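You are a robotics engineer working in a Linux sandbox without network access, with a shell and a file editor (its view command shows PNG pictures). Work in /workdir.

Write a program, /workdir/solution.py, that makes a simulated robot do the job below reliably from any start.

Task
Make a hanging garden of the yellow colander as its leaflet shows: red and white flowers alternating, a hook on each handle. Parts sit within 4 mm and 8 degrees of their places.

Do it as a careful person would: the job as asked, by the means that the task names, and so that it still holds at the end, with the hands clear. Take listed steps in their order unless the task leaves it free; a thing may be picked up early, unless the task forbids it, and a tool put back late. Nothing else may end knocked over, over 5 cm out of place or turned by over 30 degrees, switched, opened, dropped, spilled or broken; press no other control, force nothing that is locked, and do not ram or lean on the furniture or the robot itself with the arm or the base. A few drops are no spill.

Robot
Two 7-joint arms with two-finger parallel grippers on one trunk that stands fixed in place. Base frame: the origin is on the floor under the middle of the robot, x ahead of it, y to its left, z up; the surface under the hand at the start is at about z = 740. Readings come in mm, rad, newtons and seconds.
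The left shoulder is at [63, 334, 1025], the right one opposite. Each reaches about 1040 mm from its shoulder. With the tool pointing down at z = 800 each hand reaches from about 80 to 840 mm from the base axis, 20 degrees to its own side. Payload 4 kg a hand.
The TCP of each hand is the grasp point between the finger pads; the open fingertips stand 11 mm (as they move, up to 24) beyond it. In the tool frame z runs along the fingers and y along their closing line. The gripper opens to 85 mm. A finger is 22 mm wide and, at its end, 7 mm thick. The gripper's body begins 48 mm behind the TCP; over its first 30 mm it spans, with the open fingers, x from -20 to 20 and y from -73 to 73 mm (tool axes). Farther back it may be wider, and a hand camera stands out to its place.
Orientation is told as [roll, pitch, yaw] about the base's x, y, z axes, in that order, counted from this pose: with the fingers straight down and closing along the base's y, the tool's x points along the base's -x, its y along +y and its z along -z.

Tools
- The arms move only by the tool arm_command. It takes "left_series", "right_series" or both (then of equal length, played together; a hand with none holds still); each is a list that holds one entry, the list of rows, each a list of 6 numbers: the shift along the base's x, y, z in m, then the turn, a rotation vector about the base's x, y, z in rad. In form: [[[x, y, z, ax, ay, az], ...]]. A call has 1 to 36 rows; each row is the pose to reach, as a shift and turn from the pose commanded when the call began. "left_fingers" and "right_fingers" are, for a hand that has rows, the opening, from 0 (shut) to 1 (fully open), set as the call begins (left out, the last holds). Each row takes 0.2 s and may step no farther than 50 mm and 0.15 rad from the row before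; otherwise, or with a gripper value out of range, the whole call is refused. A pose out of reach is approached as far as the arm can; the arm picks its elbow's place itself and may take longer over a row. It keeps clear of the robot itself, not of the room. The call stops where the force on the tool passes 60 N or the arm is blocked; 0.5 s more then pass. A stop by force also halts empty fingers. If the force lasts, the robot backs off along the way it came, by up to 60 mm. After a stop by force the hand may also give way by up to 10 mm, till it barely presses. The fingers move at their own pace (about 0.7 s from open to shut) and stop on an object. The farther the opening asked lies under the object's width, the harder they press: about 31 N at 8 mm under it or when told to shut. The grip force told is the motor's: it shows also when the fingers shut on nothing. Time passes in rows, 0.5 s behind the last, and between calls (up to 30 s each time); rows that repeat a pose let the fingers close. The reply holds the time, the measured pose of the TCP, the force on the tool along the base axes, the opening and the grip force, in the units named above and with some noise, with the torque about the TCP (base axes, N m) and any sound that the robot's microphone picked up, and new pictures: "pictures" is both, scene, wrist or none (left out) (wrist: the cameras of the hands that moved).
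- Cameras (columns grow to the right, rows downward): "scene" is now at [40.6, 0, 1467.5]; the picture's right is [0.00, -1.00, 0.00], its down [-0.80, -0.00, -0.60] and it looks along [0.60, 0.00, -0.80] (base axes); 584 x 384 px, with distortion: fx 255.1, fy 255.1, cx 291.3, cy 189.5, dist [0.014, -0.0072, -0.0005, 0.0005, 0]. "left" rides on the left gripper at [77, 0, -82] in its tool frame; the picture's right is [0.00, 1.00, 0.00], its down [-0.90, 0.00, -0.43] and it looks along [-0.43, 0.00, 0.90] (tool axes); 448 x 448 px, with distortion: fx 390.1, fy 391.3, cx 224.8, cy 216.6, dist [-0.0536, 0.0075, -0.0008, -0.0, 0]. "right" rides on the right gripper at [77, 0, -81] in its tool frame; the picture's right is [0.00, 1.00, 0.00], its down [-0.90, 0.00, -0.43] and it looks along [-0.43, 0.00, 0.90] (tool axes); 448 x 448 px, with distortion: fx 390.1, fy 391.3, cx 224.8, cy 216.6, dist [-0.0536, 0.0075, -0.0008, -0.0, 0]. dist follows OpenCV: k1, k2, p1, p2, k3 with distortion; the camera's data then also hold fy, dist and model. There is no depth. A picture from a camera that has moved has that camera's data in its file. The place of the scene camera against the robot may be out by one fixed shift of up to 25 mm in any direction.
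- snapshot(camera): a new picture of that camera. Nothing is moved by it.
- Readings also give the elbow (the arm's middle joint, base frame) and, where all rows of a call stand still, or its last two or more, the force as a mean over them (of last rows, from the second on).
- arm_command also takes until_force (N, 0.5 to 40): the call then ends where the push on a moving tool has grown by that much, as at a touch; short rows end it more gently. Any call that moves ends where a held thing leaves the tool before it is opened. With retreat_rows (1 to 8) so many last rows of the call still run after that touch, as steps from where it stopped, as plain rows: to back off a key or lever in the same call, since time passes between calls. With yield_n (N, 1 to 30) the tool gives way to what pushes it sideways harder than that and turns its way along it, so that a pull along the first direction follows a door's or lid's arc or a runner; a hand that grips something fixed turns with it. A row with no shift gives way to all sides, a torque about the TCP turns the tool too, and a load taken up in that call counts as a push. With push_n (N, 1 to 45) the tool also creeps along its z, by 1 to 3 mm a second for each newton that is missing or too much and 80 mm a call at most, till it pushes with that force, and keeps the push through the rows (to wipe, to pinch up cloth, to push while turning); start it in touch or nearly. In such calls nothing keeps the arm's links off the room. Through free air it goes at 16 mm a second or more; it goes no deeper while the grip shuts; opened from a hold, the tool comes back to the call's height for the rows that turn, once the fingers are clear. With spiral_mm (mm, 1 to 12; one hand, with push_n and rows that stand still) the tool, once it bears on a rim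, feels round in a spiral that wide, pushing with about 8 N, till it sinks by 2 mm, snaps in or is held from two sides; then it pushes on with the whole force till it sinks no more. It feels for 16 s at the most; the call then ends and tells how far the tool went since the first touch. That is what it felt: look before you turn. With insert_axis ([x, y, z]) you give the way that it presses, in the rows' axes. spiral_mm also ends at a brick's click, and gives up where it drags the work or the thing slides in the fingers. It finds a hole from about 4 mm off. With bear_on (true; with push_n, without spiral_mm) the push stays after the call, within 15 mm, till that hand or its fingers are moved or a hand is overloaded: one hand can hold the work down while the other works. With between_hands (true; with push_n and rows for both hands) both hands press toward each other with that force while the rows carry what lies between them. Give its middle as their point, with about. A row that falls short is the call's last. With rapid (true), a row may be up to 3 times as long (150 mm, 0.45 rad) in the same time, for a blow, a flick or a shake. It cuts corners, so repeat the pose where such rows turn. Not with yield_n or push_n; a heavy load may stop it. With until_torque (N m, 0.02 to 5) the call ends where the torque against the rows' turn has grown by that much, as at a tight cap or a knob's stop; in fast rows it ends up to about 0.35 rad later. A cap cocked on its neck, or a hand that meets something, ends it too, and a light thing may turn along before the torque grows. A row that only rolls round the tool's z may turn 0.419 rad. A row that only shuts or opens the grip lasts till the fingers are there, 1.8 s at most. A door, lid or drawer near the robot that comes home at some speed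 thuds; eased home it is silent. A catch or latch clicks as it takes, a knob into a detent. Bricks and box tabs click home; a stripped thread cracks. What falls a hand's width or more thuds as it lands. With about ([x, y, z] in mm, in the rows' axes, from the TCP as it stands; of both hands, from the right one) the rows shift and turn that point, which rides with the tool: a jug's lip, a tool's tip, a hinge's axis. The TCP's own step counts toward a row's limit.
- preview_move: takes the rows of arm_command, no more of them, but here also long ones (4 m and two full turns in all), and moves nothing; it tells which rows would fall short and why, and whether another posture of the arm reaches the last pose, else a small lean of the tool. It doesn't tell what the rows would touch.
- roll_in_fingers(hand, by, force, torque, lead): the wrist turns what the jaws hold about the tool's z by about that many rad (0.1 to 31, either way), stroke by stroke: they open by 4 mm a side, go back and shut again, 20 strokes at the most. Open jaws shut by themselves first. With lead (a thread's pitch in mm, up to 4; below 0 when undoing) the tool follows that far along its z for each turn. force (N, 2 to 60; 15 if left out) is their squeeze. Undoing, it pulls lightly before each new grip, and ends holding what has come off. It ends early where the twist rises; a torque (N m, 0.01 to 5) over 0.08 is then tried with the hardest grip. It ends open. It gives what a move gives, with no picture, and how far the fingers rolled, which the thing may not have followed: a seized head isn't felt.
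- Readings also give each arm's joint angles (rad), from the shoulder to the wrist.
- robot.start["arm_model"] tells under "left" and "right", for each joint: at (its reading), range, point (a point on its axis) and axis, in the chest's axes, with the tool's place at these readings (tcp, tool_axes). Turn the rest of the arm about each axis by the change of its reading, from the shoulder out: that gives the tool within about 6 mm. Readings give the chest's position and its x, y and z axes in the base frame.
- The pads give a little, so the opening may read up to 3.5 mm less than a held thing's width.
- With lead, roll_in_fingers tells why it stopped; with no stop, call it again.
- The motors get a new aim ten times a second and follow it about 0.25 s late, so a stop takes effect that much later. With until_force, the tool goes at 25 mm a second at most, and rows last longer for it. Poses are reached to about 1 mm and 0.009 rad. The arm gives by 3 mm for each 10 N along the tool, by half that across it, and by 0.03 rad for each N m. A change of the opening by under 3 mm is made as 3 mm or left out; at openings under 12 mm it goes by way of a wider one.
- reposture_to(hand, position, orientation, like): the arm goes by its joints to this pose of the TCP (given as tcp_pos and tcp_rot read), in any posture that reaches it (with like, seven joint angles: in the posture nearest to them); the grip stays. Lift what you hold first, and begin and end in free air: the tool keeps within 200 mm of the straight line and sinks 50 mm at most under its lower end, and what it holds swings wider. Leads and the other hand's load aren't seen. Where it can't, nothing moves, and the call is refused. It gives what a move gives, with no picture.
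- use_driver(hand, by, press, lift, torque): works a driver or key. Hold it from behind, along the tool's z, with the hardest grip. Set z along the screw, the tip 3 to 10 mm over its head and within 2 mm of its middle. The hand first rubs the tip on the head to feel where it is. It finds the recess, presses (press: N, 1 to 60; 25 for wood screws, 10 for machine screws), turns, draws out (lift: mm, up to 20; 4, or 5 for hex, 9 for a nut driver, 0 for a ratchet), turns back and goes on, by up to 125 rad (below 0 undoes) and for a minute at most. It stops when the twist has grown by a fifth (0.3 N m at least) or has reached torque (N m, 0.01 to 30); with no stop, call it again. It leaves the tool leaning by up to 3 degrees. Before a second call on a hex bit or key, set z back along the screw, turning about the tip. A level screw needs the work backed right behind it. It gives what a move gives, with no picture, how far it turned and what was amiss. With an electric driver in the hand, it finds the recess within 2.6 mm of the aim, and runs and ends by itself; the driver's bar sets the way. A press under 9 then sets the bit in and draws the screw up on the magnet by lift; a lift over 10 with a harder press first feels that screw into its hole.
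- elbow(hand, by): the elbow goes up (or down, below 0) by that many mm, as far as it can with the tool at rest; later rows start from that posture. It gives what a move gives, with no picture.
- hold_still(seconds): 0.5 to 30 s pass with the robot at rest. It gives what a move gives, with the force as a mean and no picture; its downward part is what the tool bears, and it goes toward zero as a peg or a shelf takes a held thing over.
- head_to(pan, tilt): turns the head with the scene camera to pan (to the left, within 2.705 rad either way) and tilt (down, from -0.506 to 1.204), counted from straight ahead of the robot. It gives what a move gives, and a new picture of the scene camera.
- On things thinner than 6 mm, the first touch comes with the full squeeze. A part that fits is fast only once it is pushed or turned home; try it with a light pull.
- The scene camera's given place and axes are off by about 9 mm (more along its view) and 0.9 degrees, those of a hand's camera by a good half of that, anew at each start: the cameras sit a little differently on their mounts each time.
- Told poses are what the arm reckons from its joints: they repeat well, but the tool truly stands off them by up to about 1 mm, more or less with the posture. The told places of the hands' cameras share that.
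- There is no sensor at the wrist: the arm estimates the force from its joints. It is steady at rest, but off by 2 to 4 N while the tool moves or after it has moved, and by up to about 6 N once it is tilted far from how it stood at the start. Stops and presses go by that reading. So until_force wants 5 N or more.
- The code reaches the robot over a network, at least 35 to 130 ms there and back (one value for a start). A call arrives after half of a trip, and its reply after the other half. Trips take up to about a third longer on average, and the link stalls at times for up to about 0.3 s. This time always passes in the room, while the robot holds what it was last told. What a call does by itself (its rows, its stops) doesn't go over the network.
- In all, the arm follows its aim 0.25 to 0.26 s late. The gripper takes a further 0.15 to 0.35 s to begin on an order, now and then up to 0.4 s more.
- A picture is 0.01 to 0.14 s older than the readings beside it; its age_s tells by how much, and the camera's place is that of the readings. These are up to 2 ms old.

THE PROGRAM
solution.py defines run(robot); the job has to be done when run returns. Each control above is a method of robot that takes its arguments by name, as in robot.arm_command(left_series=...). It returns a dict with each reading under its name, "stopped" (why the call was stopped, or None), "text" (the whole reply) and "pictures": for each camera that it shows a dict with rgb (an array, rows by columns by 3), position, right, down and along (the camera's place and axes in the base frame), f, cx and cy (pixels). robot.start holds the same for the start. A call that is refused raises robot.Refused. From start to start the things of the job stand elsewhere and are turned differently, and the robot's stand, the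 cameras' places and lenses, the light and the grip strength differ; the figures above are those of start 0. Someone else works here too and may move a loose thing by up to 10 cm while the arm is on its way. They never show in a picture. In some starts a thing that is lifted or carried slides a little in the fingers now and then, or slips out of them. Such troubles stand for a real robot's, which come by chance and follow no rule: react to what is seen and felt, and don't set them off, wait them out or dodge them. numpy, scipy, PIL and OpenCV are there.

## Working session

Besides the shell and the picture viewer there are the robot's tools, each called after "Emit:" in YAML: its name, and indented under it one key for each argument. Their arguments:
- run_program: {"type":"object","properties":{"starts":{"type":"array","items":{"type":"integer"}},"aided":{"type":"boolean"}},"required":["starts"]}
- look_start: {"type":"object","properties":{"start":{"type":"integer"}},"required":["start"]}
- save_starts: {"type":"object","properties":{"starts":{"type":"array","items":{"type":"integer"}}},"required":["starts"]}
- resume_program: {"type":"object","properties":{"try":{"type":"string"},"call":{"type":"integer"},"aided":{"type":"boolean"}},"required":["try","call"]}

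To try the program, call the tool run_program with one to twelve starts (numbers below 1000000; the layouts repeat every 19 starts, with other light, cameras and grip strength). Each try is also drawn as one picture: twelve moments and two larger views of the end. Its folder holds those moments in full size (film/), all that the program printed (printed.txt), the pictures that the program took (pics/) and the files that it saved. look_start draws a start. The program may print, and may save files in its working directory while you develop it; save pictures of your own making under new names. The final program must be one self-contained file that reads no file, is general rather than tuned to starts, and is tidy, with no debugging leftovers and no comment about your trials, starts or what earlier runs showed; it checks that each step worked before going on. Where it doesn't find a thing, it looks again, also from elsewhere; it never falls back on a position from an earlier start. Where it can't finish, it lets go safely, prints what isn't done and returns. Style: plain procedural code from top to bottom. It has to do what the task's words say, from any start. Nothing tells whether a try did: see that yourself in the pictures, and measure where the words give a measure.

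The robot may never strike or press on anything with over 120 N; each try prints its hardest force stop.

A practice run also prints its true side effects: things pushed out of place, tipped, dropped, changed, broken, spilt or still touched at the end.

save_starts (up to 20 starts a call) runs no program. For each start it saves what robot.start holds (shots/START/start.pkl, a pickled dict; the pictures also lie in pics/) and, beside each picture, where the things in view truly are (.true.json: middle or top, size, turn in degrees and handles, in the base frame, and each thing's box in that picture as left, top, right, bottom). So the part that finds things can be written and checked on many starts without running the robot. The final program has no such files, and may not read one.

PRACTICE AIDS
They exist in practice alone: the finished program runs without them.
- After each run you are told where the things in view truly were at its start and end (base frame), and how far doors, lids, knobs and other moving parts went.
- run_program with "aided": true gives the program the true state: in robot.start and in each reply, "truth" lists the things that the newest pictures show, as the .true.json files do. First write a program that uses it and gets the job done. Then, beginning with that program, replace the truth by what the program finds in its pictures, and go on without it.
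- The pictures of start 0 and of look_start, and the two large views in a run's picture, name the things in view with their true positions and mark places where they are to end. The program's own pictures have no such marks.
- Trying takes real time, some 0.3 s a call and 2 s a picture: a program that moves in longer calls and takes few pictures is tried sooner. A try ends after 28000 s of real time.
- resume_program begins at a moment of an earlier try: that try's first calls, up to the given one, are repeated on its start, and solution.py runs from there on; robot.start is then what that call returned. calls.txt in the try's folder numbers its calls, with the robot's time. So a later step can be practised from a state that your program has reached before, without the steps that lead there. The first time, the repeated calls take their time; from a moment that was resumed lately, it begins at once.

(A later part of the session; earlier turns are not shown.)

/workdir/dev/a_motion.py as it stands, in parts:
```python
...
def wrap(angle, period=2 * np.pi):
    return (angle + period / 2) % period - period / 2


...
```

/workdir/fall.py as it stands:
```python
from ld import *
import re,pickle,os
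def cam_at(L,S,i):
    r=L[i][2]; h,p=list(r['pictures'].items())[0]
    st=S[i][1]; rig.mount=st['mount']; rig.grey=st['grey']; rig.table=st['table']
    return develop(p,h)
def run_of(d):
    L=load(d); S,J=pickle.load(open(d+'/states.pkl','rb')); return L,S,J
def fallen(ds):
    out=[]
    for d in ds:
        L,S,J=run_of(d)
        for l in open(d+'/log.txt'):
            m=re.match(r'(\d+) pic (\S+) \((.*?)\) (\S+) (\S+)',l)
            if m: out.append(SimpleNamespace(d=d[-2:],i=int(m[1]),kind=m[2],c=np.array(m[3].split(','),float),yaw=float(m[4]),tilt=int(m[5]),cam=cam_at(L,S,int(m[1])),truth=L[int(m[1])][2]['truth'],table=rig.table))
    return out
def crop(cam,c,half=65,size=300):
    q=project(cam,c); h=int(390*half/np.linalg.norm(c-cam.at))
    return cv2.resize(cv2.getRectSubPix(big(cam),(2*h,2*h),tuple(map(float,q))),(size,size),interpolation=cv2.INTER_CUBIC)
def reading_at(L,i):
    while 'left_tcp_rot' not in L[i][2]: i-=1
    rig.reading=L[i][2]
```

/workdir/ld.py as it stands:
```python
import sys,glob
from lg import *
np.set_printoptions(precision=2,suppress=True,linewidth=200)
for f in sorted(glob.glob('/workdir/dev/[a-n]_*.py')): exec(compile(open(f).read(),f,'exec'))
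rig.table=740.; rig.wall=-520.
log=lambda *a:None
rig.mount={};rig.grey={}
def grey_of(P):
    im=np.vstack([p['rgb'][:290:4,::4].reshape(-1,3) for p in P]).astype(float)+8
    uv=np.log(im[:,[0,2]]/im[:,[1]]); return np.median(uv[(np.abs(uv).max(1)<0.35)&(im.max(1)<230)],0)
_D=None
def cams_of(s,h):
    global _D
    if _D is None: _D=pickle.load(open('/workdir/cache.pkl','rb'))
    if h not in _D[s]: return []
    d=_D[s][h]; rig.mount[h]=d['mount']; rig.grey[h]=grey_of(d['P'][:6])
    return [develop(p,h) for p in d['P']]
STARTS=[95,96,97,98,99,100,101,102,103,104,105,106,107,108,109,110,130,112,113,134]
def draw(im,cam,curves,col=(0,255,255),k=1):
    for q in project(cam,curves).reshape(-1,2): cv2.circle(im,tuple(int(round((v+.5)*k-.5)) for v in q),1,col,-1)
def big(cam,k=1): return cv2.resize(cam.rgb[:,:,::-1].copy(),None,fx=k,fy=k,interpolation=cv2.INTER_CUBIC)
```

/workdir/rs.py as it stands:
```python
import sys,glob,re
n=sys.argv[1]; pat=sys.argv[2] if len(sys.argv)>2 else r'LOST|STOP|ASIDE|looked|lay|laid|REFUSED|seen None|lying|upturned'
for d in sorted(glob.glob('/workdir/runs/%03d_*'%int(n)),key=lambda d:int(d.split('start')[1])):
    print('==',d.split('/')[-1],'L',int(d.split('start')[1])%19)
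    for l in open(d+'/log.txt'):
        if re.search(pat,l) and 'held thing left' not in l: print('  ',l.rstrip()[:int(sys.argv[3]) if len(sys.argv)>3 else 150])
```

Emit:
run_program:
  starts: [19,20,27,32,33,34,35,36,37]
  aided: true

```text
start 19: the program ran to its end; ended at 1126 s after 702 calls; force stops 0; side effects: none; picture: runs/033_start19/film.png
truly, at the start (base frame, mm): yellow colander middle [560.0, 19.0, 805.0], turned -88.0 degrees; blue cup stopper middle [830.0, 306.0, 756.0], turned 171.0 degrees; cork pot disc middle [450.0, 331.0, 751.0], turned 163.0 degrees; clay watering cup middle [900.0, 300.0, 780.0], turned 84.0 degrees; round drain pad middle [749.0, 377.0, 750.0], turned -85.0 degrees; white flower plug middle [687.0, -425.0, 788.0], turned -122.0 degrees; red flower plug middle [356.0, -322.0, 788.0], turned -10.0 degrees; little clay pot middle [471.0, -536.0, 767.0], turned -153.0 degrees; white flower plug middle [493.0, -325.0, 788.0], turned -171.0 degrees; little clay pot middle [586.0, -457.0, 767.0], turned 167.0 degrees; red flower plug middle [524.0, -229.0, 788.0], turned -61.0 degrees; little clay pot middle [601.0, -273.0, 767.0], turned -90.0 degrees; large steel hook middle [748.0, -278.0, 770.0], turned -72.0 degrees; little clay pot middle [628.0, -188.0, 767.0], turned 120.0 degrees; red flower plug middle [747.0, -12.0, 788.0], turned 85.0 degrees; little clay pot middle [574.0, -369.0, 767.0], turned 85.0 degrees
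truly, at the end (base frame, mm): yellow colander middle [559.0, 18.0, 805.0], turned -88.0 degrees; blue cup stopper middle [560.0, 18.0, 911.0], turned 141.0 degrees; cork pot disc middle [560.0, 17.0, 875.0], turned 153.0 degrees; clay watering cup middle [560.0, 18.0, 864.0], turned 53.0 degrees; white flower plug middle [602.0, -48.0, 882.0], turned 30.0 degrees; red flower plug middle [520.0, 82.0, 882.0], turned 9.0 degrees; little clay pot middle [597.0, 86.0, 857.0], turned -63.0 degrees; white flower plug middle [597.0, 86.0, 882.0], turned -150.0 degrees; little clay pot middle [520.0, 82.0, 857.0], turned -28.0 degrees; red flower plug middle [639.0, 20.0, 882.0], turned -113.0 degrees; little clay pot middle [525.0, -52.0, 857.0], turned -34.0 degrees; large steel hook middle [566.0, -118.0, 846.0], turned -88.0 degrees; little clay pot middle [483.0, 15.0, 857.0], turned 90.0 degrees; red flower plug middle [525.0, -51.0, 882.0], turned 51.0 degrees; little clay pot middle [602.0, -49.0, 857.0], turned -169.0 degrees; little clay pot middle [638.0, 20.0, 857.0], turned 62.0 degrees
The hanging garden is finished.

start 20: the program ran to its end; ended at 1385 s after 815 calls; force stops 0; side effects: none; picture: runs/033_start20/film.png
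truly, at the start (base frame, mm): yellow colander middle [546.0, 30.0, 805.0], turned -81.0 degrees; cork pot disc middle [528.0, 359.0, 751.0], turned 104.0 degrees; clay watering cup middle [800.0, 347.0, 780.0], turned 60.0 degrees; round drain pad middle [890.0, 322.0, 750.0], turned -141.0 degrees; white flower plug middle [855.0, -310.0, 788.0], turned -58.0 degrees; red flower plug middle [431.0, -418.0, 788.0], turned -167.0 degrees; little clay pot middle [524.0, -198.0, 767.0], turned -85.0 degrees; white flower plug middle [450.0, -294.0, 788.0], turned -71.0 degrees; little clay pot middle [665.0, -516.0, 767.0], turned -43.0 degrees; red flower plug middle [576.0, -558.0, 788.0], turned -39.0 degrees; little clay pot middle [532.0, -311.0, 767.0], turned -78.0 degrees; large steel hook middle [756.0, -294.0, 770.0], turned -92.0 degrees; little clay pot middle [716.0, -184.0, 767.0], turned 51.0 degrees; red flower plug middle [628.0, -204.0, 788.0], turned 127.0 degrees; little clay pot middle [644.0, -293.0, 767.0], turned -97.0 degrees; little clay pot middle [403.0, -202.0, 767.0], turned 1.0 degrees
truly, at the end (base frame, mm): yellow colander middle [546.0, 30.0, 805.0], turned -81.0 degrees; blue cup stopper middle [547.0, 30.0, 911.0], turned -55.0 degrees; cork pot disc middle [547.0, 29.0, 875.0], turned 99.0 degrees; clay watering cup middle [548.0, 29.0, 864.0], turned -137.0 degrees; white flower plug middle [471.0, 14.0, 882.0], turned -48.0 degrees; red flower plug middle [497.0, 87.0, 882.0], turned 172.0 degrees; little clay pot middle [622.0, 43.0, 857.0], turned -95.0 degrees; white flower plug middle [598.0, -30.0, 882.0], turned 43.0 degrees; little clay pot middle [471.0, 15.0, 857.0], turned 79.0 degrees; red flower plug middle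 [522.0, -43.0, 882.0], turned 45.0 degrees; little clay pot middle [598.0, -30.0, 857.0], turned 62.0 degrees; little clay pot middle [497.0, 88.0, 857.0], turned 0.0 degrees; red flower plug middle [622.0, 44.0, 882.0], turned 177.0 degrees; little clay pot middle [521.0, -43.0, 857.0], turned 3.0 degrees; little clay pot middle [573.0, 101.0, 857.0], turned 82.0 degrees; white flower plug middle [572.0, 101.0, 882.0], turned -150.0 degrees
Stopped: no hook was found within reach
Not in place: 1 hook

start 27: the program ran to its end; ended at 1044 s after 644 calls; force stops 0; side effects: none; picture: runs/033_start27/film.png
truly, at the start (base frame, mm): yellow colander middle [565.0, 90.0, 805.0], turned -92.0 degrees; blue cup stopper middle [752.0, 276.0, 756.0], turned 129.0 degrees; cork pot disc middle [523.0, 412.0, 751.0], turned -21.0 degrees; clay watering cup middle [735.0, 355.0, 780.0], turned 94.0 degrees; round drain pad middle [758.0, 522.0, 750.0], turned -2.0 degrees; white flower plug middle [415.0, -329.0, 788.0], turned -79.0 degrees; red flower plug middle [812.0, -382.0, 788.0], turned 75.0 degrees; little clay pot middle [332.0, -206.0, 767.0], turned -111.0 degrees; white flower plug middle [684.0, -451.0, 788.0], turned -173.0 degrees; little clay pot middle [539.0, -229.0, 767.0], turned -173.0 degrees; red flower plug middle [639.0, -340.0, 788.0], turned -58.0 degrees; little clay pot middle [445.0, -140.0, 767.0], turned -162.0 degrees; large steel hook middle [733.0, -220.0, 770.0], turned -103.0 degrees; little clay pot middle [702.0, -108.0, 767.0], turned 78.0 degrees; red flower plug middle [893.0, -284.0, 788.0], turned -49.0 degrees; little clay pot middle [519.0, -312.0, 767.0], turned 169.0 degrees
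truly, at the end (base frame, mm): yellow colander middle [565.0, 90.0, 805.0], turned -92.0 degrees; blue cup stopper middle [645.0, 146.0, 884.0], turned 158.0 degrees; cork pot disc middle [564.0, 89.0, 875.0], turned -32.0 degrees; clay watering cup middle [564.0, 89.0, 864.0], turned 65.0 degrees; white flower plug middle [603.0, 154.0, 882.0], turned -67.0 degrees; red flower plug middle [526.0, 23.0, 882.0], turned 135.0 degrees; little clay pot middle [486.0, 91.0, 857.0], turned -128.0 degrees; white flower plug middle [602.0, 22.0, 882.0], turned -54.0 degrees; little clay pot middle [526.0, 156.0, 857.0], turned -73.0 degrees; red flower plug middle [641.0, 88.0, 882.0], turned 3.0 degrees; little clay pot middle [642.0, 88.0, 857.0], turned 148.0 degrees; large steel hook middle [733.0, -220.0, 770.0], turned -103.0 degrees; little clay pot middle [525.0, 23.0, 857.0], turned 24.0 degrees; red flower plug middle [526.0, 155.0, 882.0], turned -87.0 degrees; little clay pot middle [601.0, 21.0, 857.0], turned -80.0 degrees; little clay pot middle [603.0, 154.0, 857.0], turned -148.0 degrees
Stopped: no stopper was found within reach
Not in place: 1 stopper, 2 hook

start 32: the program ran to its end; ended at 1071 s after 649 calls; force stops 0; side effects: none; picture: runs/033_start32/film.png
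truly, at the start (base frame, mm): yellow colander middle [588.0, -22.0, 805.0], turned -77.0 degrees; blue cup stopper middle [843.0, 270.0, 756.0], turned -118.0 degrees; cork pot disc middle [557.0, 298.0, 751.0], turned 89.0 degrees; clay watering cup middle [743.0, 300.0, 780.0], turned -100.0 degrees; round drain pad middle [784.0, 440.0, 750.0], turned -36.0 degrees; white flower plug middle [782.0, -516.0, 788.0], turned -173.0 degrees; red flower plug middle [847.0, -342.0, 788.0], turned 18.0 degrees; little clay pot middle [522.0, -541.0, 767.0], turned 171.0 degrees; white flower plug middle [416.0, -455.0, 788.0], turned 146.0 degrees; little clay pot middle [560.0, -292.0, 767.0], turned -91.0 degrees; red flower plug middle [521.0, -411.0, 788.0], turned -25.0 degrees; little clay pot middle [395.0, -338.0, 767.0], turned -99.0 degrees; large steel hook middle [762.0, -318.0, 770.0], turned -90.0 degrees; little clay pot middle [703.0, -234.0, 767.0], turned 174.0 degrees; red flower plug middle [630.0, -373.0, 788.0], turned -88.0 degrees; little clay pot middle [601.0, -527.0, 767.0], turned -90.0 degrees
truly, at the end (base frame, mm): yellow colander middle [588.0, -22.0, 805.0], turned -77.0 degrees; blue cup stopper middle [588.0, -22.0, 911.0], turned -138.0 degrees; cork pot disc middle [588.0, -22.0, 875.0], turned 43.0 degrees; clay watering cup middle [588.0, -22.0, 864.0], turned -131.0 degrees; white flower plug middle [640.0, -77.0, 882.0], turned -44.0 degrees; red flower plug middle [534.0, 33.0, 882.0], turned -13.0 degrees; little clay pot middle [534.0, 34.0, 857.0], turned -19.0 degrees; white flower plug middle [609.0, 53.0, 882.0], turned -75.0 degrees; little clay pot middle [641.0, -78.0, 857.0], turned -151.0 degrees; red flower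 plug middle [664.0, -3.0, 882.0], turned 45.0 degrees; little clay pot middle [566.0, -95.0, 857.0], turned -39.0 degrees; large steel hook middle [620.0, -155.0, 845.0], turned -75.0 degrees; little clay pot middle [610.0, 53.0, 857.0], turned -106.0 degrees; red flower plug middle [567.0, -96.0, 882.0], turned -27.0 degrees; little clay pot middle [663.0, -3.0, 857.0], turned -51.0 degrees; little clay pot middle [514.0, -41.0, 857.0], turned -8.0 degrees
The hanging garden is finished.

start 33: the program ran to its end; ended at 1241 s after 776 calls; force stops 0; side effects: none; picture: runs/033_start33/film.png
truly, at the start (base frame, mm): yellow colander middle [547.0, 21.0, 805.0], turned 157.0 degrees; blue cup stopper middle [746.0, 313.0, 756.0], turned 39.0 degrees; cork pot disc middle [450.0, 348.0, 751.0], turned 105.0 degrees; clay watering cup middle [717.0, 398.0, 780.0], turned 44.0 degrees; round drain pad middle [920.0, 374.0, 750.0], turned -57.0 degrees; white flower plug middle [585.0, -509.0, 788.0], turned -178.0 degrees; red flower plug middle [502.0, -313.0, 788.0], turned -80.0 degrees; little clay pot middle [397.0, -322.0, 767.0], turned 147.0 degrees; white flower plug middle [636.0, -296.0, 788.0], turned -141.0 degrees; little clay pot middle [830.0, -476.0, 767.0], turned -12.0 degrees; red flower plug middle [924.0, -330.0, 788.0], turned -39.0 degrees; little clay pot middle [493.0, -197.0, 767.0], turned -102.0 degrees; large steel hook middle [769.0, -281.0, 770.0], turned -96.0 degrees; little clay pot middle [684.0, -214.0, 767.0], turned -88.0 degrees; red flower plug middle [494.0, -462.0, 788.0], turned 28.0 degrees; little clay pot middle [383.0, -427.0, 767.0], turned -97.0 degrees
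truly, at the end (base frame, mm): yellow colander middle [545.0, 24.0, 805.0], turned 156.0 degrees; blue cup stopper middle [543.0, 24.0, 911.0], turned 10.0 degrees; cork pot disc middle [545.0, 24.0, 875.0], turned 96.0 degrees; clay watering cup middle [544.0, 25.0, 864.0], turned 5.0 degrees; white flower plug middle [623.0, 35.0, 882.0], turned -109.0 degrees; red flower plug middle [574.0, 96.0, 882.0], turned 31.0 degrees; little clay pot middle [575.0, 96.0, 857.0], turned -133.0 degrees; white flower plug middle [497.0, 85.0, 882.0], turned -179.0 degrees; little clay pot middle [622.0, 34.0, 857.0], turned 9.0 degrees; red flower plug middle [468.0, 15.0, 882.0], turned -32.0 degrees; little clay pot middle [468.0, 15.0, 857.0], turned -149.0 degrees; large steel hook middle [420.0, 78.0, 845.0], turned 157.0 degrees; little clay pot middle [592.0, -38.0, 857.0], turned 173.0 degrees; red flower plug middle [592.0, -37.0, 882.0], turned 157.0 degrees; little clay pot middle [497.0, 86.0, 857.0], turned 63.0 degrees; little clay pot middle [515.0, -47.0, 857.0], turned -66.0 degrees
The hanging garden is finished.

start 34: the program ran to its end; ended at 1267 s after 736 calls; force stops 0; side effects: none; picture: runs/033_start34/film.png
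truly, at the start (base frame, mm): yellow colander middle [528.0, -10.0, 805.0], turned -178.0 degrees; blue cup stopper middle [647.0, 284.0, 756.0], turned -152.0 degrees; cork pot disc middle [432.0, 315.0, 751.0], turned 65.0 degrees; clay watering cup middle [740.0, 301.0, 780.0], turned -18.0 degrees; round drain pad middle [771.0, 441.0, 750.0], turned 166.0 degrees; white flower plug middle [849.0, -383.0, 788.0], turned -64.0 degrees; red flower plug middle [391.0, -256.0, 788.0], turned -177.0 degrees; little clay pot middle [546.0, -338.0, 767.0], turned -111.0 degrees; white flower plug middle [306.0, -242.0, 788.0], turned -157.0 degrees; little clay pot middle [552.0, -192.0, 767.0], turned -67.0 degrees; red flower plug middle [601.0, -520.0, 788.0], turned -28.0 degrees; little clay pot middle [631.0, -384.0, 767.0], turned -1.0 degrees; large steel hook middle [783.0, -319.0, 770.0], turned -93.0 degrees; little clay pot middle [542.0, -422.0, 767.0], turned 86.0 degrees; red flower plug middle [650.0, -248.0, 788.0], turned -145.0 degrees; little clay pot middle [313.0, -440.0, 767.0], turned -116.0 degrees
truly, at the end (base frame, mm): yellow colander middle [528.0, -10.0, 805.0], turned -178.0 degrees; blue cup stopper middle [530.0, -11.0, 911.0], turned 167.0 degrees; cork pot disc middle [528.0, -11.0, 875.0], turned 2.0 degrees; clay watering cup middle [528.0, -11.0, 864.0], turned -58.0 degrees; white flower plug middle [525.0, 66.0, 882.0], turned 76.0 degrees; red flower plug middle [532.0, -88.0, 882.0], turned -78.0 degrees; little clay pot middle [532.0, -89.0, 857.0], turned -31.0 degrees; white flower plug middle [464.0, -53.0, 882.0], turned -57.0 degrees; little clay pot middle [596.0, -48.0, 857.0], turned -167.0 degrees; red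 flower plug middle [594.0, 29.0, 882.0], turned 21.0 degrees; little clay pot middle [525.0, 65.0, 857.0], turned 119.0 degrees; large steel hook middle [390.0, -16.0, 845.0], turned 3.0 degrees; little clay pot middle [460.0, 25.0, 857.0], turned 117.0 degrees; red flower plug middle [461.0, 25.0, 882.0], turned -165.0 degrees; little clay pot middle [464.0, -53.0, 857.0], turned 14.0 degrees; little clay pot middle [593.0, 30.0, 857.0], turned 4.0 degrees
The hanging garden is finished.

start 35: the program ran to its end; ended at 1619 s after 913 calls; force stops 0; side effects: none; picture: runs/033_start35/film.png
truly, at the start (base frame, mm): yellow colander middle [506.0, 252.0, 805.0], turned -8.0 degrees; blue cup stopper middle [720.0, 427.0, 756.0], turned -107.0 degrees; cork pot disc middle [546.0, 545.0, 751.0], turned 89.0 degrees; clay watering cup middle [717.0, 258.0, 780.0], turned 64.0 degrees; round drain pad middle [714.0, 350.0, 750.0], turned 95.0 degrees; white flower plug middle [639.0, -340.0, 788.0], turned 14.0 degrees; red flower plug middle [582.0, -97.0, 788.0], turned 0.0 degrees; little clay pot middle [511.0, -178.0, 767.0], turned -139.0 degrees; little clay pot middle [550.0, 6.0, 767.0], turned -78.0 degrees; red flower plug middle [736.0, -193.0, 788.0], turned 103.0 degrees; little clay pot middle [709.0, -51.0, 767.0], turned -110.0 degrees; large steel hook middle [831.0, -120.0, 770.0], turned -66.0 degrees; little clay pot middle [619.0, -171.0, 767.0], turned 168.0 degrees; red flower plug middle [439.0, -62.0, 788.0], turned -140.0 degrees; little clay pot middle [700.0, 33.0, 767.0], turned 80.0 degrees; little clay pot middle [402.0, 51.0, 767.0], turned -57.0 degrees
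truly, at the end (base frame, mm): yellow colander middle [506.0, 252.0, 805.0], turned -8.0 degrees; blue cup stopper middle [506.0, 252.0, 911.0], turned -158.0 degrees; cork pot disc middle [506.0, 252.0, 875.0], turned 53.0 degrees; clay watering cup middle [505.0, 252.0, 864.0], turned 32.0 degrees; white flower plug middle [496.0, 174.0, 882.0], turned -165.0 degrees; red flower plug middle [515.0, 329.0, 882.0], turned 81.0 degrees; little clay pot middle [566.0, 205.0, 857.0], turned -45.0 degrees; white flower plug middle [444.0, 299.0, 882.0], turned -145.0 degrees; little clay pot middle [577.0, 281.0, 857.0], turned -48.0 degrees; red flower plug middle [566.0, 205.0, 882.0], turned -177.0 degrees; little clay pot middle [444.0, 299.0, 857.0], turned -100.0 degrees; large steel hook middle [372.0, 270.0, 845.0], turned -8.0 degrees; little clay pot middle [435.0, 222.0, 857.0], turned 140.0 degrees; red flower plug middle [435.0, 221.0, 882.0], turned -142.0 degrees; little clay pot middle [495.0, 175.0, 857.0], turned 63.0 degrees; little clay pot middle [515.0, 328.0, 857.0], turned 66.0 degrees
The hanging garden is finished.

start 36: the program ran to its end; ended at 628 s after 365 calls; force stops 0; side effects: none; picture: runs/033_start36/film.png
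truly, at the start (base frame, mm): yellow colander middle [439.0, -29.0, 805.0], turned 178.0 degrees; blue cup stopper middle [697.0, 15.0, 756.0], turned -13.0 degrees; cork pot disc middle [514.0, 320.0, 751.0], turned 124.0 degrees; clay watering cup middle [815.0, 321.0, 780.0], turned 21.0 degrees; round drain pad middle [824.0, 414.0, 750.0], turned 39.0 degrees; white flower plug middle [833.0, -498.0, 788.0], turned 7.0 degrees; red flower plug middle [403.0, -467.0, 788.0], turned -116.0 degrees; little clay pot middle [551.0, -230.0, 767.0], turned -66.0 degrees; white flower plug middle [479.0, -538.0, 788.0], turned 170.0 degrees; little clay pot middle [561.0, -421.0, 767.0], turned -22.0 degrees; red flower plug middle [646.0, -445.0, 788.0], turned -155.0 degrees; little clay pot middle [451.0, -223.0, 767.0], turned -2.0 degrees; large steel hook middle [763.0, -307.0, 770.0], turned -101.0 degrees; little clay pot middle [888.0, -334.0, 767.0], turned -33.0 degrees; red flower plug middle [432.0, -363.0, 788.0], turned -68.0 degrees; little clay pot middle [644.0, -84.0, 767.0], turned -71.0 degrees
truly, at the end (base frame, mm): yellow colander middle [439.0, -29.0, 805.0], turned 178.0 degrees; blue cup stopper middle [697.0, 15.0, 756.0], turned -13.0 degrees; cork pot disc middle [440.0, -29.0, 875.0], turned 118.0 degrees; clay watering cup middle [439.0, -30.0, 864.0], turned -49.0 degrees; white flower plug middle [833.0, -498.0, 788.0], turned 7.0 degrees; red flower plug middle [403.0, -467.0, 788.0], turned -116.0 degrees; little clay pot middle [441.0, 48.0, 857.0], turned 35.0 degrees; white flower plug middle [479.0, -538.0, 788.0], turned 170.0 degrees; little clay pot middle [508.0, 8.0, 857.0], turned 22.0 degrees; red flower plug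 middle [646.0, -445.0, 788.0], turned -155.0 degrees; little clay pot middle [374.0, 12.0, 857.0], turned -62.0 degrees; little clay pot middle [965.0, -332.0, 763.0], turned 179.0 degrees; red flower plug middle [432.0, -363.0, 788.0], turned -68.0 degrees; little clay pot middle [436.0, -107.0, 857.0], turned -92.0 degrees; little clay pot middle [505.0, -71.0, 857.0], turned 117.0 degrees; white flower plug middle [630.0, -576.0, 788.0], turned -53.0 degrees
Stopped: no pot was found within reach
Not in place: 1 pot, 3 red, 3 white, 1 stopper, 2 hook

start 37: the program ran to its end; ended at 1146 s after 698 calls; force stops 0; side effects: none; picture: runs/033_start37/film.png
truly, at the start (base frame, mm): yellow colander middle [625.0, -26.0, 805.0], turned -174.0 degrees; blue cup stopper middle [733.0, 375.0, 756.0], turned 166.0 degrees; cork pot disc middle [487.0, 265.0, 751.0], turned 77.0 degrees; clay watering cup middle [749.0, 156.0, 780.0], turned -90.0 degrees; round drain pad middle [821.0, 301.0, 750.0], turned 97.0 degrees; white flower plug middle [702.0, -532.0, 788.0], turned -118.0 degrees; red flower plug middle [856.0, -491.0, 788.0], turned 120.0 degrees; little clay pot middle [435.0, -353.0, 767.0], turned -30.0 degrees; white flower plug middle [359.0, -445.0, 788.0], turned 12.0 degrees; little clay pot middle [630.0, -306.0, 767.0], turned -84.0 degrees; red flower plug middle [591.0, -542.0, 788.0], turned 141.0 degrees; little clay pot middle [639.0, -445.0, 767.0], turned -173.0 degrees; large steel hook middle [744.0, -274.0, 770.0], turned -85.0 degrees; little clay pot middle [658.0, -212.0, 767.0], turned -96.0 degrees; red flower plug middle [859.0, -392.0, 788.0], turned 117.0 degrees; little clay pot middle [408.0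, -236.0, 767.0], turned 44.0 degrees
truly, at the end (base frame, mm): yellow colander middle [626.0, -26.0, 805.0], turned -173.0 degrees; blue cup stopper middle [628.0, -28.0, 911.0], turned 137.0 degrees; cork pot disc middle [625.0, -27.0, 875.0], turned 67.0 degrees; clay watering cup middle [627.0, -28.0, 864.0], turned -100.0 degrees; white flower plug middle [616.0, 49.0, 882.0], turned -129.0 degrees; red flower plug middle [554.0, 1.0, 882.0], turned 126.0 degrees; little clay pot middle [554.0, 2.0, 857.0], turned -9.0 degrees; white flower plug middle [565.0, -76.0, 882.0], turned 122.0 degrees; little clay pot middle [687.0, 20.0, 857.0], turned -54.0 degrees; red flower plug middle [688.0, 20.0, 882.0], turned 154.0 degrees; little clay pot middle [615.0, 49.0, 857.0], turned -16.0 degrees; large steel hook middle [491.0, -43.0, 845.0], turned -174.0 degrees; little clay pot middle [565.0, -75.0, 857.0], turned -86.0 degrees; red flower plug middle [635.0, -104.0, 882.0], turned -150.0 degrees; little clay pot middle [635.0, -104.0, 857.0], turned -45.0 degrees; little clay pot middle [697.0, -56.0, 857.0], turned 125.0 degrees
The hanging garden is finished.
```

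```bash
cd /workdir; python rs.py 33 'LOST|STOP|ASIDE|lay |laid|seen None|lying|upturned|BLOCK' 140 | grep -v looked; echo; grep -n -A60 "hook 0" runs/033_start20/log.txt | cut -c1-170 | head -70
```

```text
== 033_start19 L 0
== 033_start20 L 1
   81 ASIDE ((kind, cup), (at, [802.0 346.0 740.4]), (yaw, 0.00), (score, 0.66)) 25.98 ((merit, 51.51), (take_merit, 25.96), (hand, left), (hea
   94   lay down [360.0 190.0 827.0] 5.06 0.30
   101   laid [0.1 0.3 -0.3] stopped in row 5 (left hand): the force on the tool changed by as much as was asked; the commanded pose now lies o
   171 lying cup None [316.7 173.6] left [14.0 0.0] -0.25 1.23 24.42 17.94 303.90
   183   lay down [480.0 280.0 812.0] 4.54 1.23
   190   laid [-0.3 0.2 2.2] stopped in row 5 (left hand): the force on the tool changed by as much as was asked; the commanded pose now lies o
   256   seen None
   373   seen None
   546   seen None
== 033_start27 L 8
   175   LOST pot 46.40
   326 lying pot 2 [746.3 -81.6] right [33.0 0.0] 0.15 1.47 25.53 19.41 528.40
   340   lay down [390.0 -164.0 785.7] 1.22 1.47
   347   laid [20.9 -9.0 209.0] stopped in row 1 (right hand): the arm was blocked (upper arm on something outside); the commanded pose is now 
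   347   lay down [360.0 -104.0 785.7] 1.40 1.47
   348 STOP arm_command stopped in row 1 (right hand): the arm was blocked (upper arm on something outside); the commanded pose is now the meas
   350   laid [45.7 -57.1 211.1] stopped in row 1 (right hand): the arm was blocked (upper arm on something outside); the commanded pose is now
   350   lay down [420.0 -134.0 785.7] 2.27 1.47
   351 STOP arm_command stopped in row 1 (right hand): the arm was blocked (upper arm on something outside); the commanded pose is now the meas
   354 STOP arm_command stopped in row 4 (right hand): the arm was blocked (hand on something outside); the commanded pose is now the measured 
   355   laid [7.2 -0.3 28.7] stopped in row 3 (right hand): the arm was blocked; the commanded pose is now the measured one
   355   lay down [420.0 -134.0 785.7] 4.89 1.47
   366   laid [0.8 -0.4 -1.7] stopped in row 5 (right hand): the force on the tool changed by as much as was asked; the commanded pose now lies
   592   LOST stopper 2.60
== 033_start32 L 13
== 033_start33 L 14
   99   LOST pad 41.20
== 033_start34 L 15
== 033_start35 L 16
   148   LOST cup 40.80
   280   LOST pot 43.50
   351 lying pot 1 [626.0 32.6] left [211.0 0.0] -0.25 1.07 21.75 16.23 599.80
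   368   lay down [630.0 28.0 785.8] 6.11 1.07
   376   laid [0.6 -1.0 0.8] stopped in row 5 (left hand): the force on the tool changed by as much as was asked; the commanded pose now lies o
   494   lay down [360.0 58.0 819.0] 0.87 0.45
   495 STOP arm_command stopped in row 2 (right hand): the arm was blocked (hand on the other arm); the commanded pose is now the measured one
   499   laid [-0.4 -0.5 -1.7] None
   602 lying white 1 [391.5 89.1] left [256.0 0.0] -0.35 1.03 23.63 17.75 1023.00
   620   lay down [360.0 58.0 790.0] 1.05 1.03
   628   laid [0.5 0.0 0.5] None
== 033_start36 L 17
   102   LOST pad 41.20
   320   LOST pot 46.00
== 033_start37 L 18
   259   seen None
   267   seen None

213:612 hook 0 right 0.10 [-15.5 0.0 21.0] 973.00
214-617   close [-3.9 0.2 0.0] 0.42
215-623   lift [-0.5 -0.1 0.1] None
216-625   hook grip 4.00
217-626   showing [491.0 -189.3 1104.1] (0.00, 0.20) ([480.0 -117.8 1070.1], -1.57, 1.45)
218-640   shown [2.2 -0.0 0.6] [0.0 2.6 -0.0] (0.66, 0.48) T[274.5 -104.1 -296.1] yaw -92 tilt 3
219-649   handle [5.9 3.2 0.0] 0.44 T[-7.3 -4.0 -0.4] yaw -81 tilt 0
220-653   handle [-0.1 -3.0 0.0] 0.23 T[-7.3 -0.9 -0.4] yaw -81 tilt 0
221-655   in None (0.00, 0.40, 0.70)
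222-656   in None (1.00, 0.00, 0.50)
223-657   in None (0.90, -0.20, -0.30)
224-663   handle [0.7 -1.6 0.0] 0.44 T[-8.0 -2.3 -0.4] yaw -81 tilt 0
225-663   hung [-0.0 -0.9 0.0] 0.34 T none
226-670   block right 1.30 [-0.2 -1.9 0.0] 0.61
227-670   slot [0.6 -2.4 29.9] -0.01 (0.53, 0.38, 0.53, 0.38) T[-0.3 1.4 -42.4] yaw -92 tilt 3
228-670   slot [-22.0 2.8 18.7] -0.89 (0.10, 0.09, -0.00, -0.00) T[-1.7 66.4 -42.4] yaw -92 tilt 3
229-670 hook 1 right 0.00 [15.5 0.0 21.0] 1076.00
230-677   close [-2.1 2.5 0.0] 0.57
231-682   lift [0.3 -0.0 0.1] None
232-684   hook grip 4.00
233-685   showing [460.6 -187.7 1097.9] (0.00, 0.20) ([480.0 -116.2 1070.1], -1.57, 1.45)
234-699   shown [-0.6 -0.0 1.4] [0.0 0.9 -0.0] (0.63, 0.42) T[-2.2 -1.0 -2.0] yaw 178 tilt 11
235-707   handle [-6.3 -1.6 0.0] 0.25 T[-1.7 -0.7 -0.4] yaw -81 tilt 0
236-713   garden [-6.5 -1.1] -1.00 0.37
237-715   garden [0.7 -0.1] -0.74 0.39
238-721   handle [-6.3 1.2 0.0] 0.40 T[4.5 -2.3 -0.4] yaw -81 tilt 0
239-725   handle [-3.3 -2.6 0.0] 0.74 T[7.8 0.3 -0.4] yaw -81 tilt 0
240-729   in None (0.30, 0.50, -0.40)
241-730   in None (0.60, -0.40, -0.90)
242-731   in None (0.00, 0.10, 0.20)
243-737   handle [1.3 0.5 0.0] 0.70 T[6.5 -0.2 -0.4] yaw -81 tilt 0
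244-737   hung [-0.0 2.0 0.0] 0.57 T[-1.8 -1.3 -2.1] yaw -79 tilt 4
245-740   garden [8.6 2.1] 1.38 0.38
246-742   garden [0.1 -0.5] -0.43 0.41
247-742   seated [-1.7 -0.7 0.0] -0.00 0.74 0.26 T[-1.8 -4.8 -0.4] yaw 177 tilt 0
248-742   seated [-1.0 -2.7 0.0] 0.00 0.78 0.41 T[-100.4 -91.9 -0.4] yaw -48 tilt 0
249-742   seated [1.1 -1.6 0.0] 0.00 0.67 0.28 T[-2.5 -4.9 -0.4] yaw 43 tilt 0
250-742   seated [-0.1 -2.9 0.0] -0.00 0.76 0.41 T[1.3 -2.1 -0.4] yaw 172 tilt 0
251-742   seated [1.1 -1.0 0.0] 0.00 0.76 0.22 T[-2.9 -1.1 -0.4] yaw 45 tilt 0
252-742   seated [0.6 -3.0 0.0] -0.00 0.77 0.44 T[-1.5 -1.1 -0.4] yaw -48 tilt 0
253-742   seated [-0.0 0.0 0.0] 0.00 0.62 0.01 T[-1.1 -2.0 -0.4] yaw -55 tilt 0
254-746   handle [6.3 -0.3 0.0] 0.40 T[-8.5 -1.6 -0.4] yaw -81 tilt 0
255-746   hung [-0.0 -1.2 0.0] 0.49 T[40.5 -269.9 -2.1] yaw -79 tilt 4
256-751   handle [-6.3 -1.4 0.0] 0.26 T[-2.1 -0.2 -0.4] yaw -81 tilt 0
257-751   hung [0.0 -7.9 0.0] 0.03 T[-19.4 -3.4 -2.1] yaw -79 tilt 4
258-753   handle [-6.3 -1.0 0.0] 0.26 T[-2.1 -0.6 -0.4] yaw -81 tilt 0
259-753   hung [-0.0 -4.8 0.0] 0.03 T[-19.4 -3.4 -2.1] yaw -79 tilt 4
260-755   handle [-6.3 -0.8 0.0] 0.29 T[-2.1 -0.8 -0.4] yaw -81 tilt 0
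261-755   hung [0.0 -8.6 0.0] 0.03 T[-19.4 -3.4 -2.1] yaw -79 tilt 4
262-760   block right 1.30 [-0.5 -0.0 0.0] 0.65
263-760   slot [-22.3 2.9 18.4] -0.91 (0.09, 0.07, 0.00, 0.00) T none
264-760   slot [-21.6 3.6 19.2] -0.87 (0.10, 0.08, -0.00, -0.01) T none
265-764   block right 0.90 [-0.9 1.2 0.0] 0.65
266-764   slot [-10.3 2.6 27.6] -0.40 (0.09, 0.06, 0.05, 0.05) T none
267-764   slot [-8.0 -2.5 28.4] -0.31 (0.07, 0.09, 0.06, 0.06) T none
268-767   flat hook [768.2 -253.1 742.4] 0.23 T[-203.2 148.1 75.6] yaw -79 tilt 4
269-769   flat hook [454.6 170.1 742.4] 0.22 T[110.4 -275.1 75.6] yaw -79 tilt 4
270-771   flat hook [781.9 -297.8 742.4] 0.24 T[-216.9 192.8 75.6] yaw -79 tilt 4
271-773   flat hook [765.3 -262.6 742.4] 0.23 T[-200.3 157.6 75.6] yaw -79 tilt 4
272-775   flat hook [482.4 -153.6 742.4] 0.21 T[82.6 48.6 75.6] yaw -79 tilt 4
273-778   flat hook [551.7 28.8 740.4] 0.15 T[13.3 -133.8 77.6] yaw -79 tilt 4
```

```bash
cd /workdir; grep -A22 -E "^[0-9]+ stopper" runs/033_start27/log.txt | cut -c1-170 | head -40; echo; tail -32 runs/033_start36/log.txt | cut -c1-200
```

```text
573 stopper None [752.2 275.4] left [0.0 330.0] 0.30 0.30 25.84 51.29 914.60
582   seen ([0.1 0.4 0.0], 0.75)
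584   close [-0.2 -0.2 0.0] 0.57 T[-0.1 0.4 0.7] yaw 129 tilt 0
588   grip 15.70 13.60 [0.3 0.3 -0.1]
591 STOP reposture_to stopped (left hand): the held thing left the tool; the commanded pose is now the measured one
592   held 208 False T[-13.8 -9.8 -119.6] yaw 158 tilt 127
592   LOST stopper 2.60
596   garden [2.0 -1.5] -2.22 0.37
596   seated [1.7 -3.2 0.0] 0.00 0.26 0.90 T[81.7 56.7 -46.3] yaw 158 tilt 127
600   garden [1.1 -0.5] -0.99 0.38
600   seated [2.7 -1.3 0.0] -0.00 0.27 0.75 T[81.2 56.9 -46.3] yaw 158 tilt 127
604   garden [0.4 -0.1] -0.14 0.37
604   seated [-2.3 -2.1 0.0] 0.00 0.27 0.78 T[81.1 56.9 -46.3] yaw 158 tilt 127
606   looked (left, 752.17, 275.41, -0.08, 0.44) ()
608   looked (left, 780, 170, 0, 0.50) ()
610   looked (left, 640, 300, -0.70, 0.44) ()
612   looked (left, 780, 470, 0, 0.55) ()
615   looked (left, 470, 150, 0, 0.44) ()
619   looked (right, 760, -70, 0, 0.50) ()
623   looked (left, 470, 480, 0, 0.44) ()
626   looked (left, 300, 200, -1.20, 0.30) ()
630   looked (right, 430, -70, 0, 0.44) ()
632   looked (right, 640, -250, 0.70, 0.44) ()

295   garden [0.4 -0.1] 0.37 0.29
297   held 0 False T[0.3 0.5 0.8] yaw -62 tilt 0
297   garden [0.5 -0.5] -0.19 0.22
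299   down [0.2 0.5 -0.4] None (-1.20, -0.20, 3.90)
303   garden [-0.1 -0.2] 0.26 0.27
303   seated [0.4 -0.1 1.6] 0.00 0.59 0.32 T[1.3 0.7 0.9] yaw -62 tilt 0
303 pot 1 [887.8 -335.2] right [30.0 80.0] 0.60 0.60 24.94 42.79 518.90
311   seen ([-0.9 0.4 0.0], 0.57)
313   close [-0.2 -0.3 0.0] 0.56 T[1.3 1.1 0.9] yaw -33 tilt 0
317   grip 55.20 19.40 [0.2 0.3 0.1]
319 STOP arm_command stopped in row 4 (right hand): the held thing left the tool; the commanded pose is now the measured one
320   held 0 False T[87.9 1.6 -194.7] yaw 179 tilt 76
320   LOST pot 46.00
326   garden [0.3 0.1] -0.19 0.51
326   seated [0.5 1.1 -8.4] 0.00 0.42 1.69 T[68.8 37.0 0.9] yaw 117 tilt 0
330   garden [0.2 0.2] 0.00 0.48
330   seated [0.3 1.1 -8.4] 0.00 0.40 1.69 T[68.7 36.9 0.9] yaw 117 tilt 0
334   garden [0.0 0.0] -0.09 0.50
334   seated [0.3 1.3 -8.4] 0.00 0.41 1.69 T[68.8 36.9 0.9] yaw 117 tilt 0
337   looked (right, 780.00, -335.21, -0.01, 0.44) ((pot, [641.8 -85.2], 0.53))
339   looked (right, 780, -340, 0, 0.55) ((pot, [641.8 -85.2], 0.53), (lying pot, [964.9 -348.8], 0.42))
339 pot 1 [641.8 -85.2] right [100.0 80.0] 0.30 0.30 23.31 42.46 584.80
345   seen ([1.9 1.0 0.0], 0.58)
347   close [-0.1 0.4 0.0] 0.49 T[0.4 -0.2 0.9] yaw -71 tilt 0
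351   grip 55.20 19.90 [0.3 -0.6 0.2]
355   held 0 False T[-0.3 -0.4 0.8] yaw -91 tilt 0
355   garden [0.1 0.1] -0.19 0.31
357   held 0 False T[0.0 -0.5 0.9] yaw -91 tilt 0
357   garden [0.3 0.0] -0.16 0.22
359   down [-0.1 -0.1 -0.3] None (-0.10, 1.20, 3.90)
363   garden [0.1 -0.5] 0.19 0.28
363   seated [-0.7 -0.7 1.8] 0.00 0.57 0.36 T[-0.3 -0.1 0.9] yaw -92 tilt 0
```

```bash
cd /workdir; python - <<E
from fall import *
for d in sorted(glob.glob('runs/033_*')+glob.glob('runs/030_*')):
    L,S,J=run_of(d); out=[]; last=None
    for i in sorted(S):
        j=S[i][0]; c=[t for t in L[i][2].get('truth',[]) if 'colander' in t['name']]
        if 'yaw' in j and c:
            e=np.degrees(wrap(j['yaw']-np.radians(c[0]['yaw']),np.pi))
            if last is None or abs(e-last)>0.9: out.append('%d:%.1f'%(i,e)); last=e
    print(d[5:],'skew %.1f'%np.degrees(J['skew']),' '.join(out))
E
sed -n '1,75p' runs/033_start20/log.txt | cut -c1-150
```

```text
030_start10 skew 0.0 56:0.8 331:-0.1 573:-1.0
030_start11 skew 0.1 55:0.3
030_start12 skew -0.3 56:0.4
030_start2 skew -0.3 56:0.3
030_start3 skew -0.3 56:0.7
030_start4 skew -0.2 55:0.3
030_start5 skew -0.1 57:0.6
030_start9 skew 0.3 54:0.1 462:1.1 584:-0.2 645:1.3
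033_start19 skew -0.2 56:0.8
033_start20 skew -0.1 56:0.7 289:1.7 328:2.9 568:3.9 715:2.9 742:3.9
033_start27 skew -0.4 55:-0.2 248:0.8 318:1.7 405:2.8 604:1.7
033_start32 skew -0.5 56:1.3
033_start33 skew -0.4 56:0.5 148:1.5 497:2.4
033_start34 skew 0.0 56:1.0 270:0.0
033_start35 skew 0.2 56:0.2
033_start36 skew -0.0 56:-0.1
033_start37 skew 0.5 56:0.3
53 colander [546.6 29.9 740.4] 99.70 [-0.1 1.9 0.1]
81 stock -692 ((block, [765.0 -317.0]), (white, [867.0 -306.0]), (pot, [722.0 -185.0]), (red, [625.0 -195.0]), (red, [588.0 -551.0]), (pot, [520.0 -19
81 pad None [891.5 323.6] left [0.0 330.0] 0.45 0.45 -16.02 -1.35 162.50
81 ASIDE ((kind, cup), (at, [802.0 346.0 740.4]), (yaw, 0.00), (score, 0.66)) 25.98 ((merit, 51.51), (take_merit, 25.96), (hand, left), (heading, 0.00
87   seen ([-1.7 1.4 0.0], 0.78)
89   close [0.0 0.2 0.0] 0.70 T[-0.3 -0.6 -0.4] yaw 60 tilt 0
93   grip 49.70 40.40 [-0.1 -0.9 -0.1]
94   lay down [360.0 190.0 827.0] 5.06 0.30
98   held 0 False T[-0.5 -0.9 -0.3] yaw -11 tilt 0
101   laid [0.1 0.3 -0.3] stopped in row 5 (left hand): the force on the tool changed by as much as was asked; the commanded pose now lies on the row'
107   looked (left, 380.00, 190.00, -0.41, 0.44) ((cup, [361.5 187.0], 0.78))
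107 pad None [890.2 324.6] left [0.0 330.0] 0.45 0.45 25.99 40.65 206.20
113   seen ([0.0 -1.5 0.0], 0.86)
115   close [0.5 0.0 0.0] 0.86 T[-0.7 -1.1 -0.4] yaw -141 tilt 0
119   grip 42.40 4.60 [0.1 -0.5 1.4]
125   held 17803 18345 T[-0.4 -0.1 -1.0] yaw -171 tilt 0
125   drain ([-0.1 -0.4 0.3], 0.02)
127   held 17981 18345 T[0.2 -0.2 -0.8] yaw -171 tilt 1
127   drain ([-0.2 0.3 0.2], -0.03)
130   down [0.1 -0.1 -0.7] None (0.50, -0.50, 3.90)
134   drain ([-0.1 0.2 0.3], -0.05)
134   seated [0.3 -0.3 -0.5] 0.00 0.81 0.14 T[-0.4 -0.7 -0.4] yaw -171 tilt 0
134 disc None [527.5 362.1] left [0.0 355.0] 0.30 0.30 25.86 50.52 248.60
141   seen ([1.3 -2.3 0.0], 0.78)
143   close [-0.1 0.0 0.0] 0.55 T[-0.6 -0.9 -0.4] yaw 104 tilt 0
147   grip 50.40 32.10 [0.2 -0.8 0.2]
152   held 41 False T[-0.6 -0.2 -1.9] yaw 99 tilt 0
152   drain ([0.4 -0.1 0.2], 0.01)
155   held 57 False T[-1.0 0.3 -1.5] yaw 99 tilt 0
155   disc in hand [0.2 0.3 0.9] 0.00 0.34
155   drain ([-0.2 0.3 0.1], 0.06)
157   down [-0.1 0.8 0.2] None (1.40, 0.70, 5.90)
161   seated [0.5 1.1 0.5] -0.13 0.62 0.41 T[-0.7 0.3 -0.4] yaw 99 tilt 0
161 cup None [361.5 187.0] left [290.0 330.0] 0.30 0.30 24.45 49.99 285.40
166   seen ([0.1 -0.2 0.0], 0.72)
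168   close [-0.4 0.4 0.0] 0.03 T[-75.1 -21.3 -13.4] yaw -62 tilt 85
171   looked (left, 380.00, 187.05, -0.42, 0.44) ((lying cup, [316.7 173.6], 0.72))
171 lying cup None [316.7 173.6] left [14.0 0.0] -0.25 1.23 24.42 17.94 303.90
176   seen ([-0.0 0.4 0.0], 0.48)
178   close [0.2 0.1 0.0] 0.43 T[-30.9 -8.2 -13.4] yaw -62 tilt 85
182   grip 50.10 40.80 [-0.6 1.1 -0.1]
183   lay down [480.0 280.0 812.0] 4.54 1.23
187   held 0 False T[4.0 23.9 -70.2] yaw -118 tilt 1
190   laid [-0.3 0.2 2.2] stopped in row 5 (left hand): the force on the tool changed by as much as was asked; the commanded pose now lies on the row'
197   looked (left, 480.00, 280.00, -0.12, 0.44) ((cup, [478.9 274.5], 0.72))
197 cup None [478.9 274.5] left [350.0 330.0] 0.30 0.30 25.92 51.45 364.80
202   seen ([0.3 0.1 0.0], 0.70)
204   close [-0.4 0.1 0.0] 0.71 T[-0.8 -0.7 -0.4] yaw -118 tilt 0
208   grip 47.60 40.00 [-0.5 0.1 0.3]
212   held 1 False T[-0.7 -0.5 -0.6] yaw -138 tilt 0
212   garden [0.1 0.4] 0.10 0.39
214   held 0 False T[-0.4 -0.0 -0.5] yaw -138 tilt 0
214   garden [0.2 0.1] 0.16 0.37
217   down [0.3 -0.1 0.1] None (1.10, 1.00, 4.80)
221   garden [0.0 0.5] -0.19 0.45
221   seated [0.9 -0.3 1.5] 0.00 0.74 0.33 T[0.2 -0.1 -0.4] yaw -138 tilt 0
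221 pot 4 [520.1 -193.2] right [20.0 10.0] 0.30 0.30 25.88 50.66 401.20
229   seen ([5.5 -4.5 0.0], 0.61)
231   close [-0.2 -0.5 0.0] 0.49 T[-1.5 0.2 -0.4] yaw -85 tilt 0
235   grip 54.00 39.70 [0.1 0.3 0.4]
239   held 0 False T[-1.8 -0.0 -0.8] yaw -95 tilt 0
239   garden [0.2 -1.2] 1.43 0.27
242   held 0 False T[-1.3 -0.2 -0.2] yaw -95 tilt 0
242   garden [0.3 -2.2] 1.62 0.18
246   down [-0.6 0.3 -0.5] None (-0.30, -1.10, 3.20)
250   garden [0.2 -2.3] 1.73 0.27
250   seated [-0.3 0.6 1.2] 0.00 0.60 0.24 T[-2.2 -0.1 -0.4] yaw -96 tilt 0
250 pot 5 [645.0 -283.4] right [40.0 90.0] 0.45 0.45 24.76 45.45 440.20
256   seen None
256 pot 5 [399.5 -201.3] right [10.0 90.0] 0.30 0.30 25.62 45.39 451.40
262   seen ([5.2 0.5 0.0], 0.61)
264   close [0.6 -0.5 0.0] 0.49 T[-2.3 -0.7 -0.4] yaw 1 tilt 0
268   grip 55.20 33.70 [0.1 0.3 -0.3]
273   held 0 False T[-0.9 -1.5 -0.4] yaw 81 tilt 0
273   garden [2.7 0.2] 0.89 0.27
```

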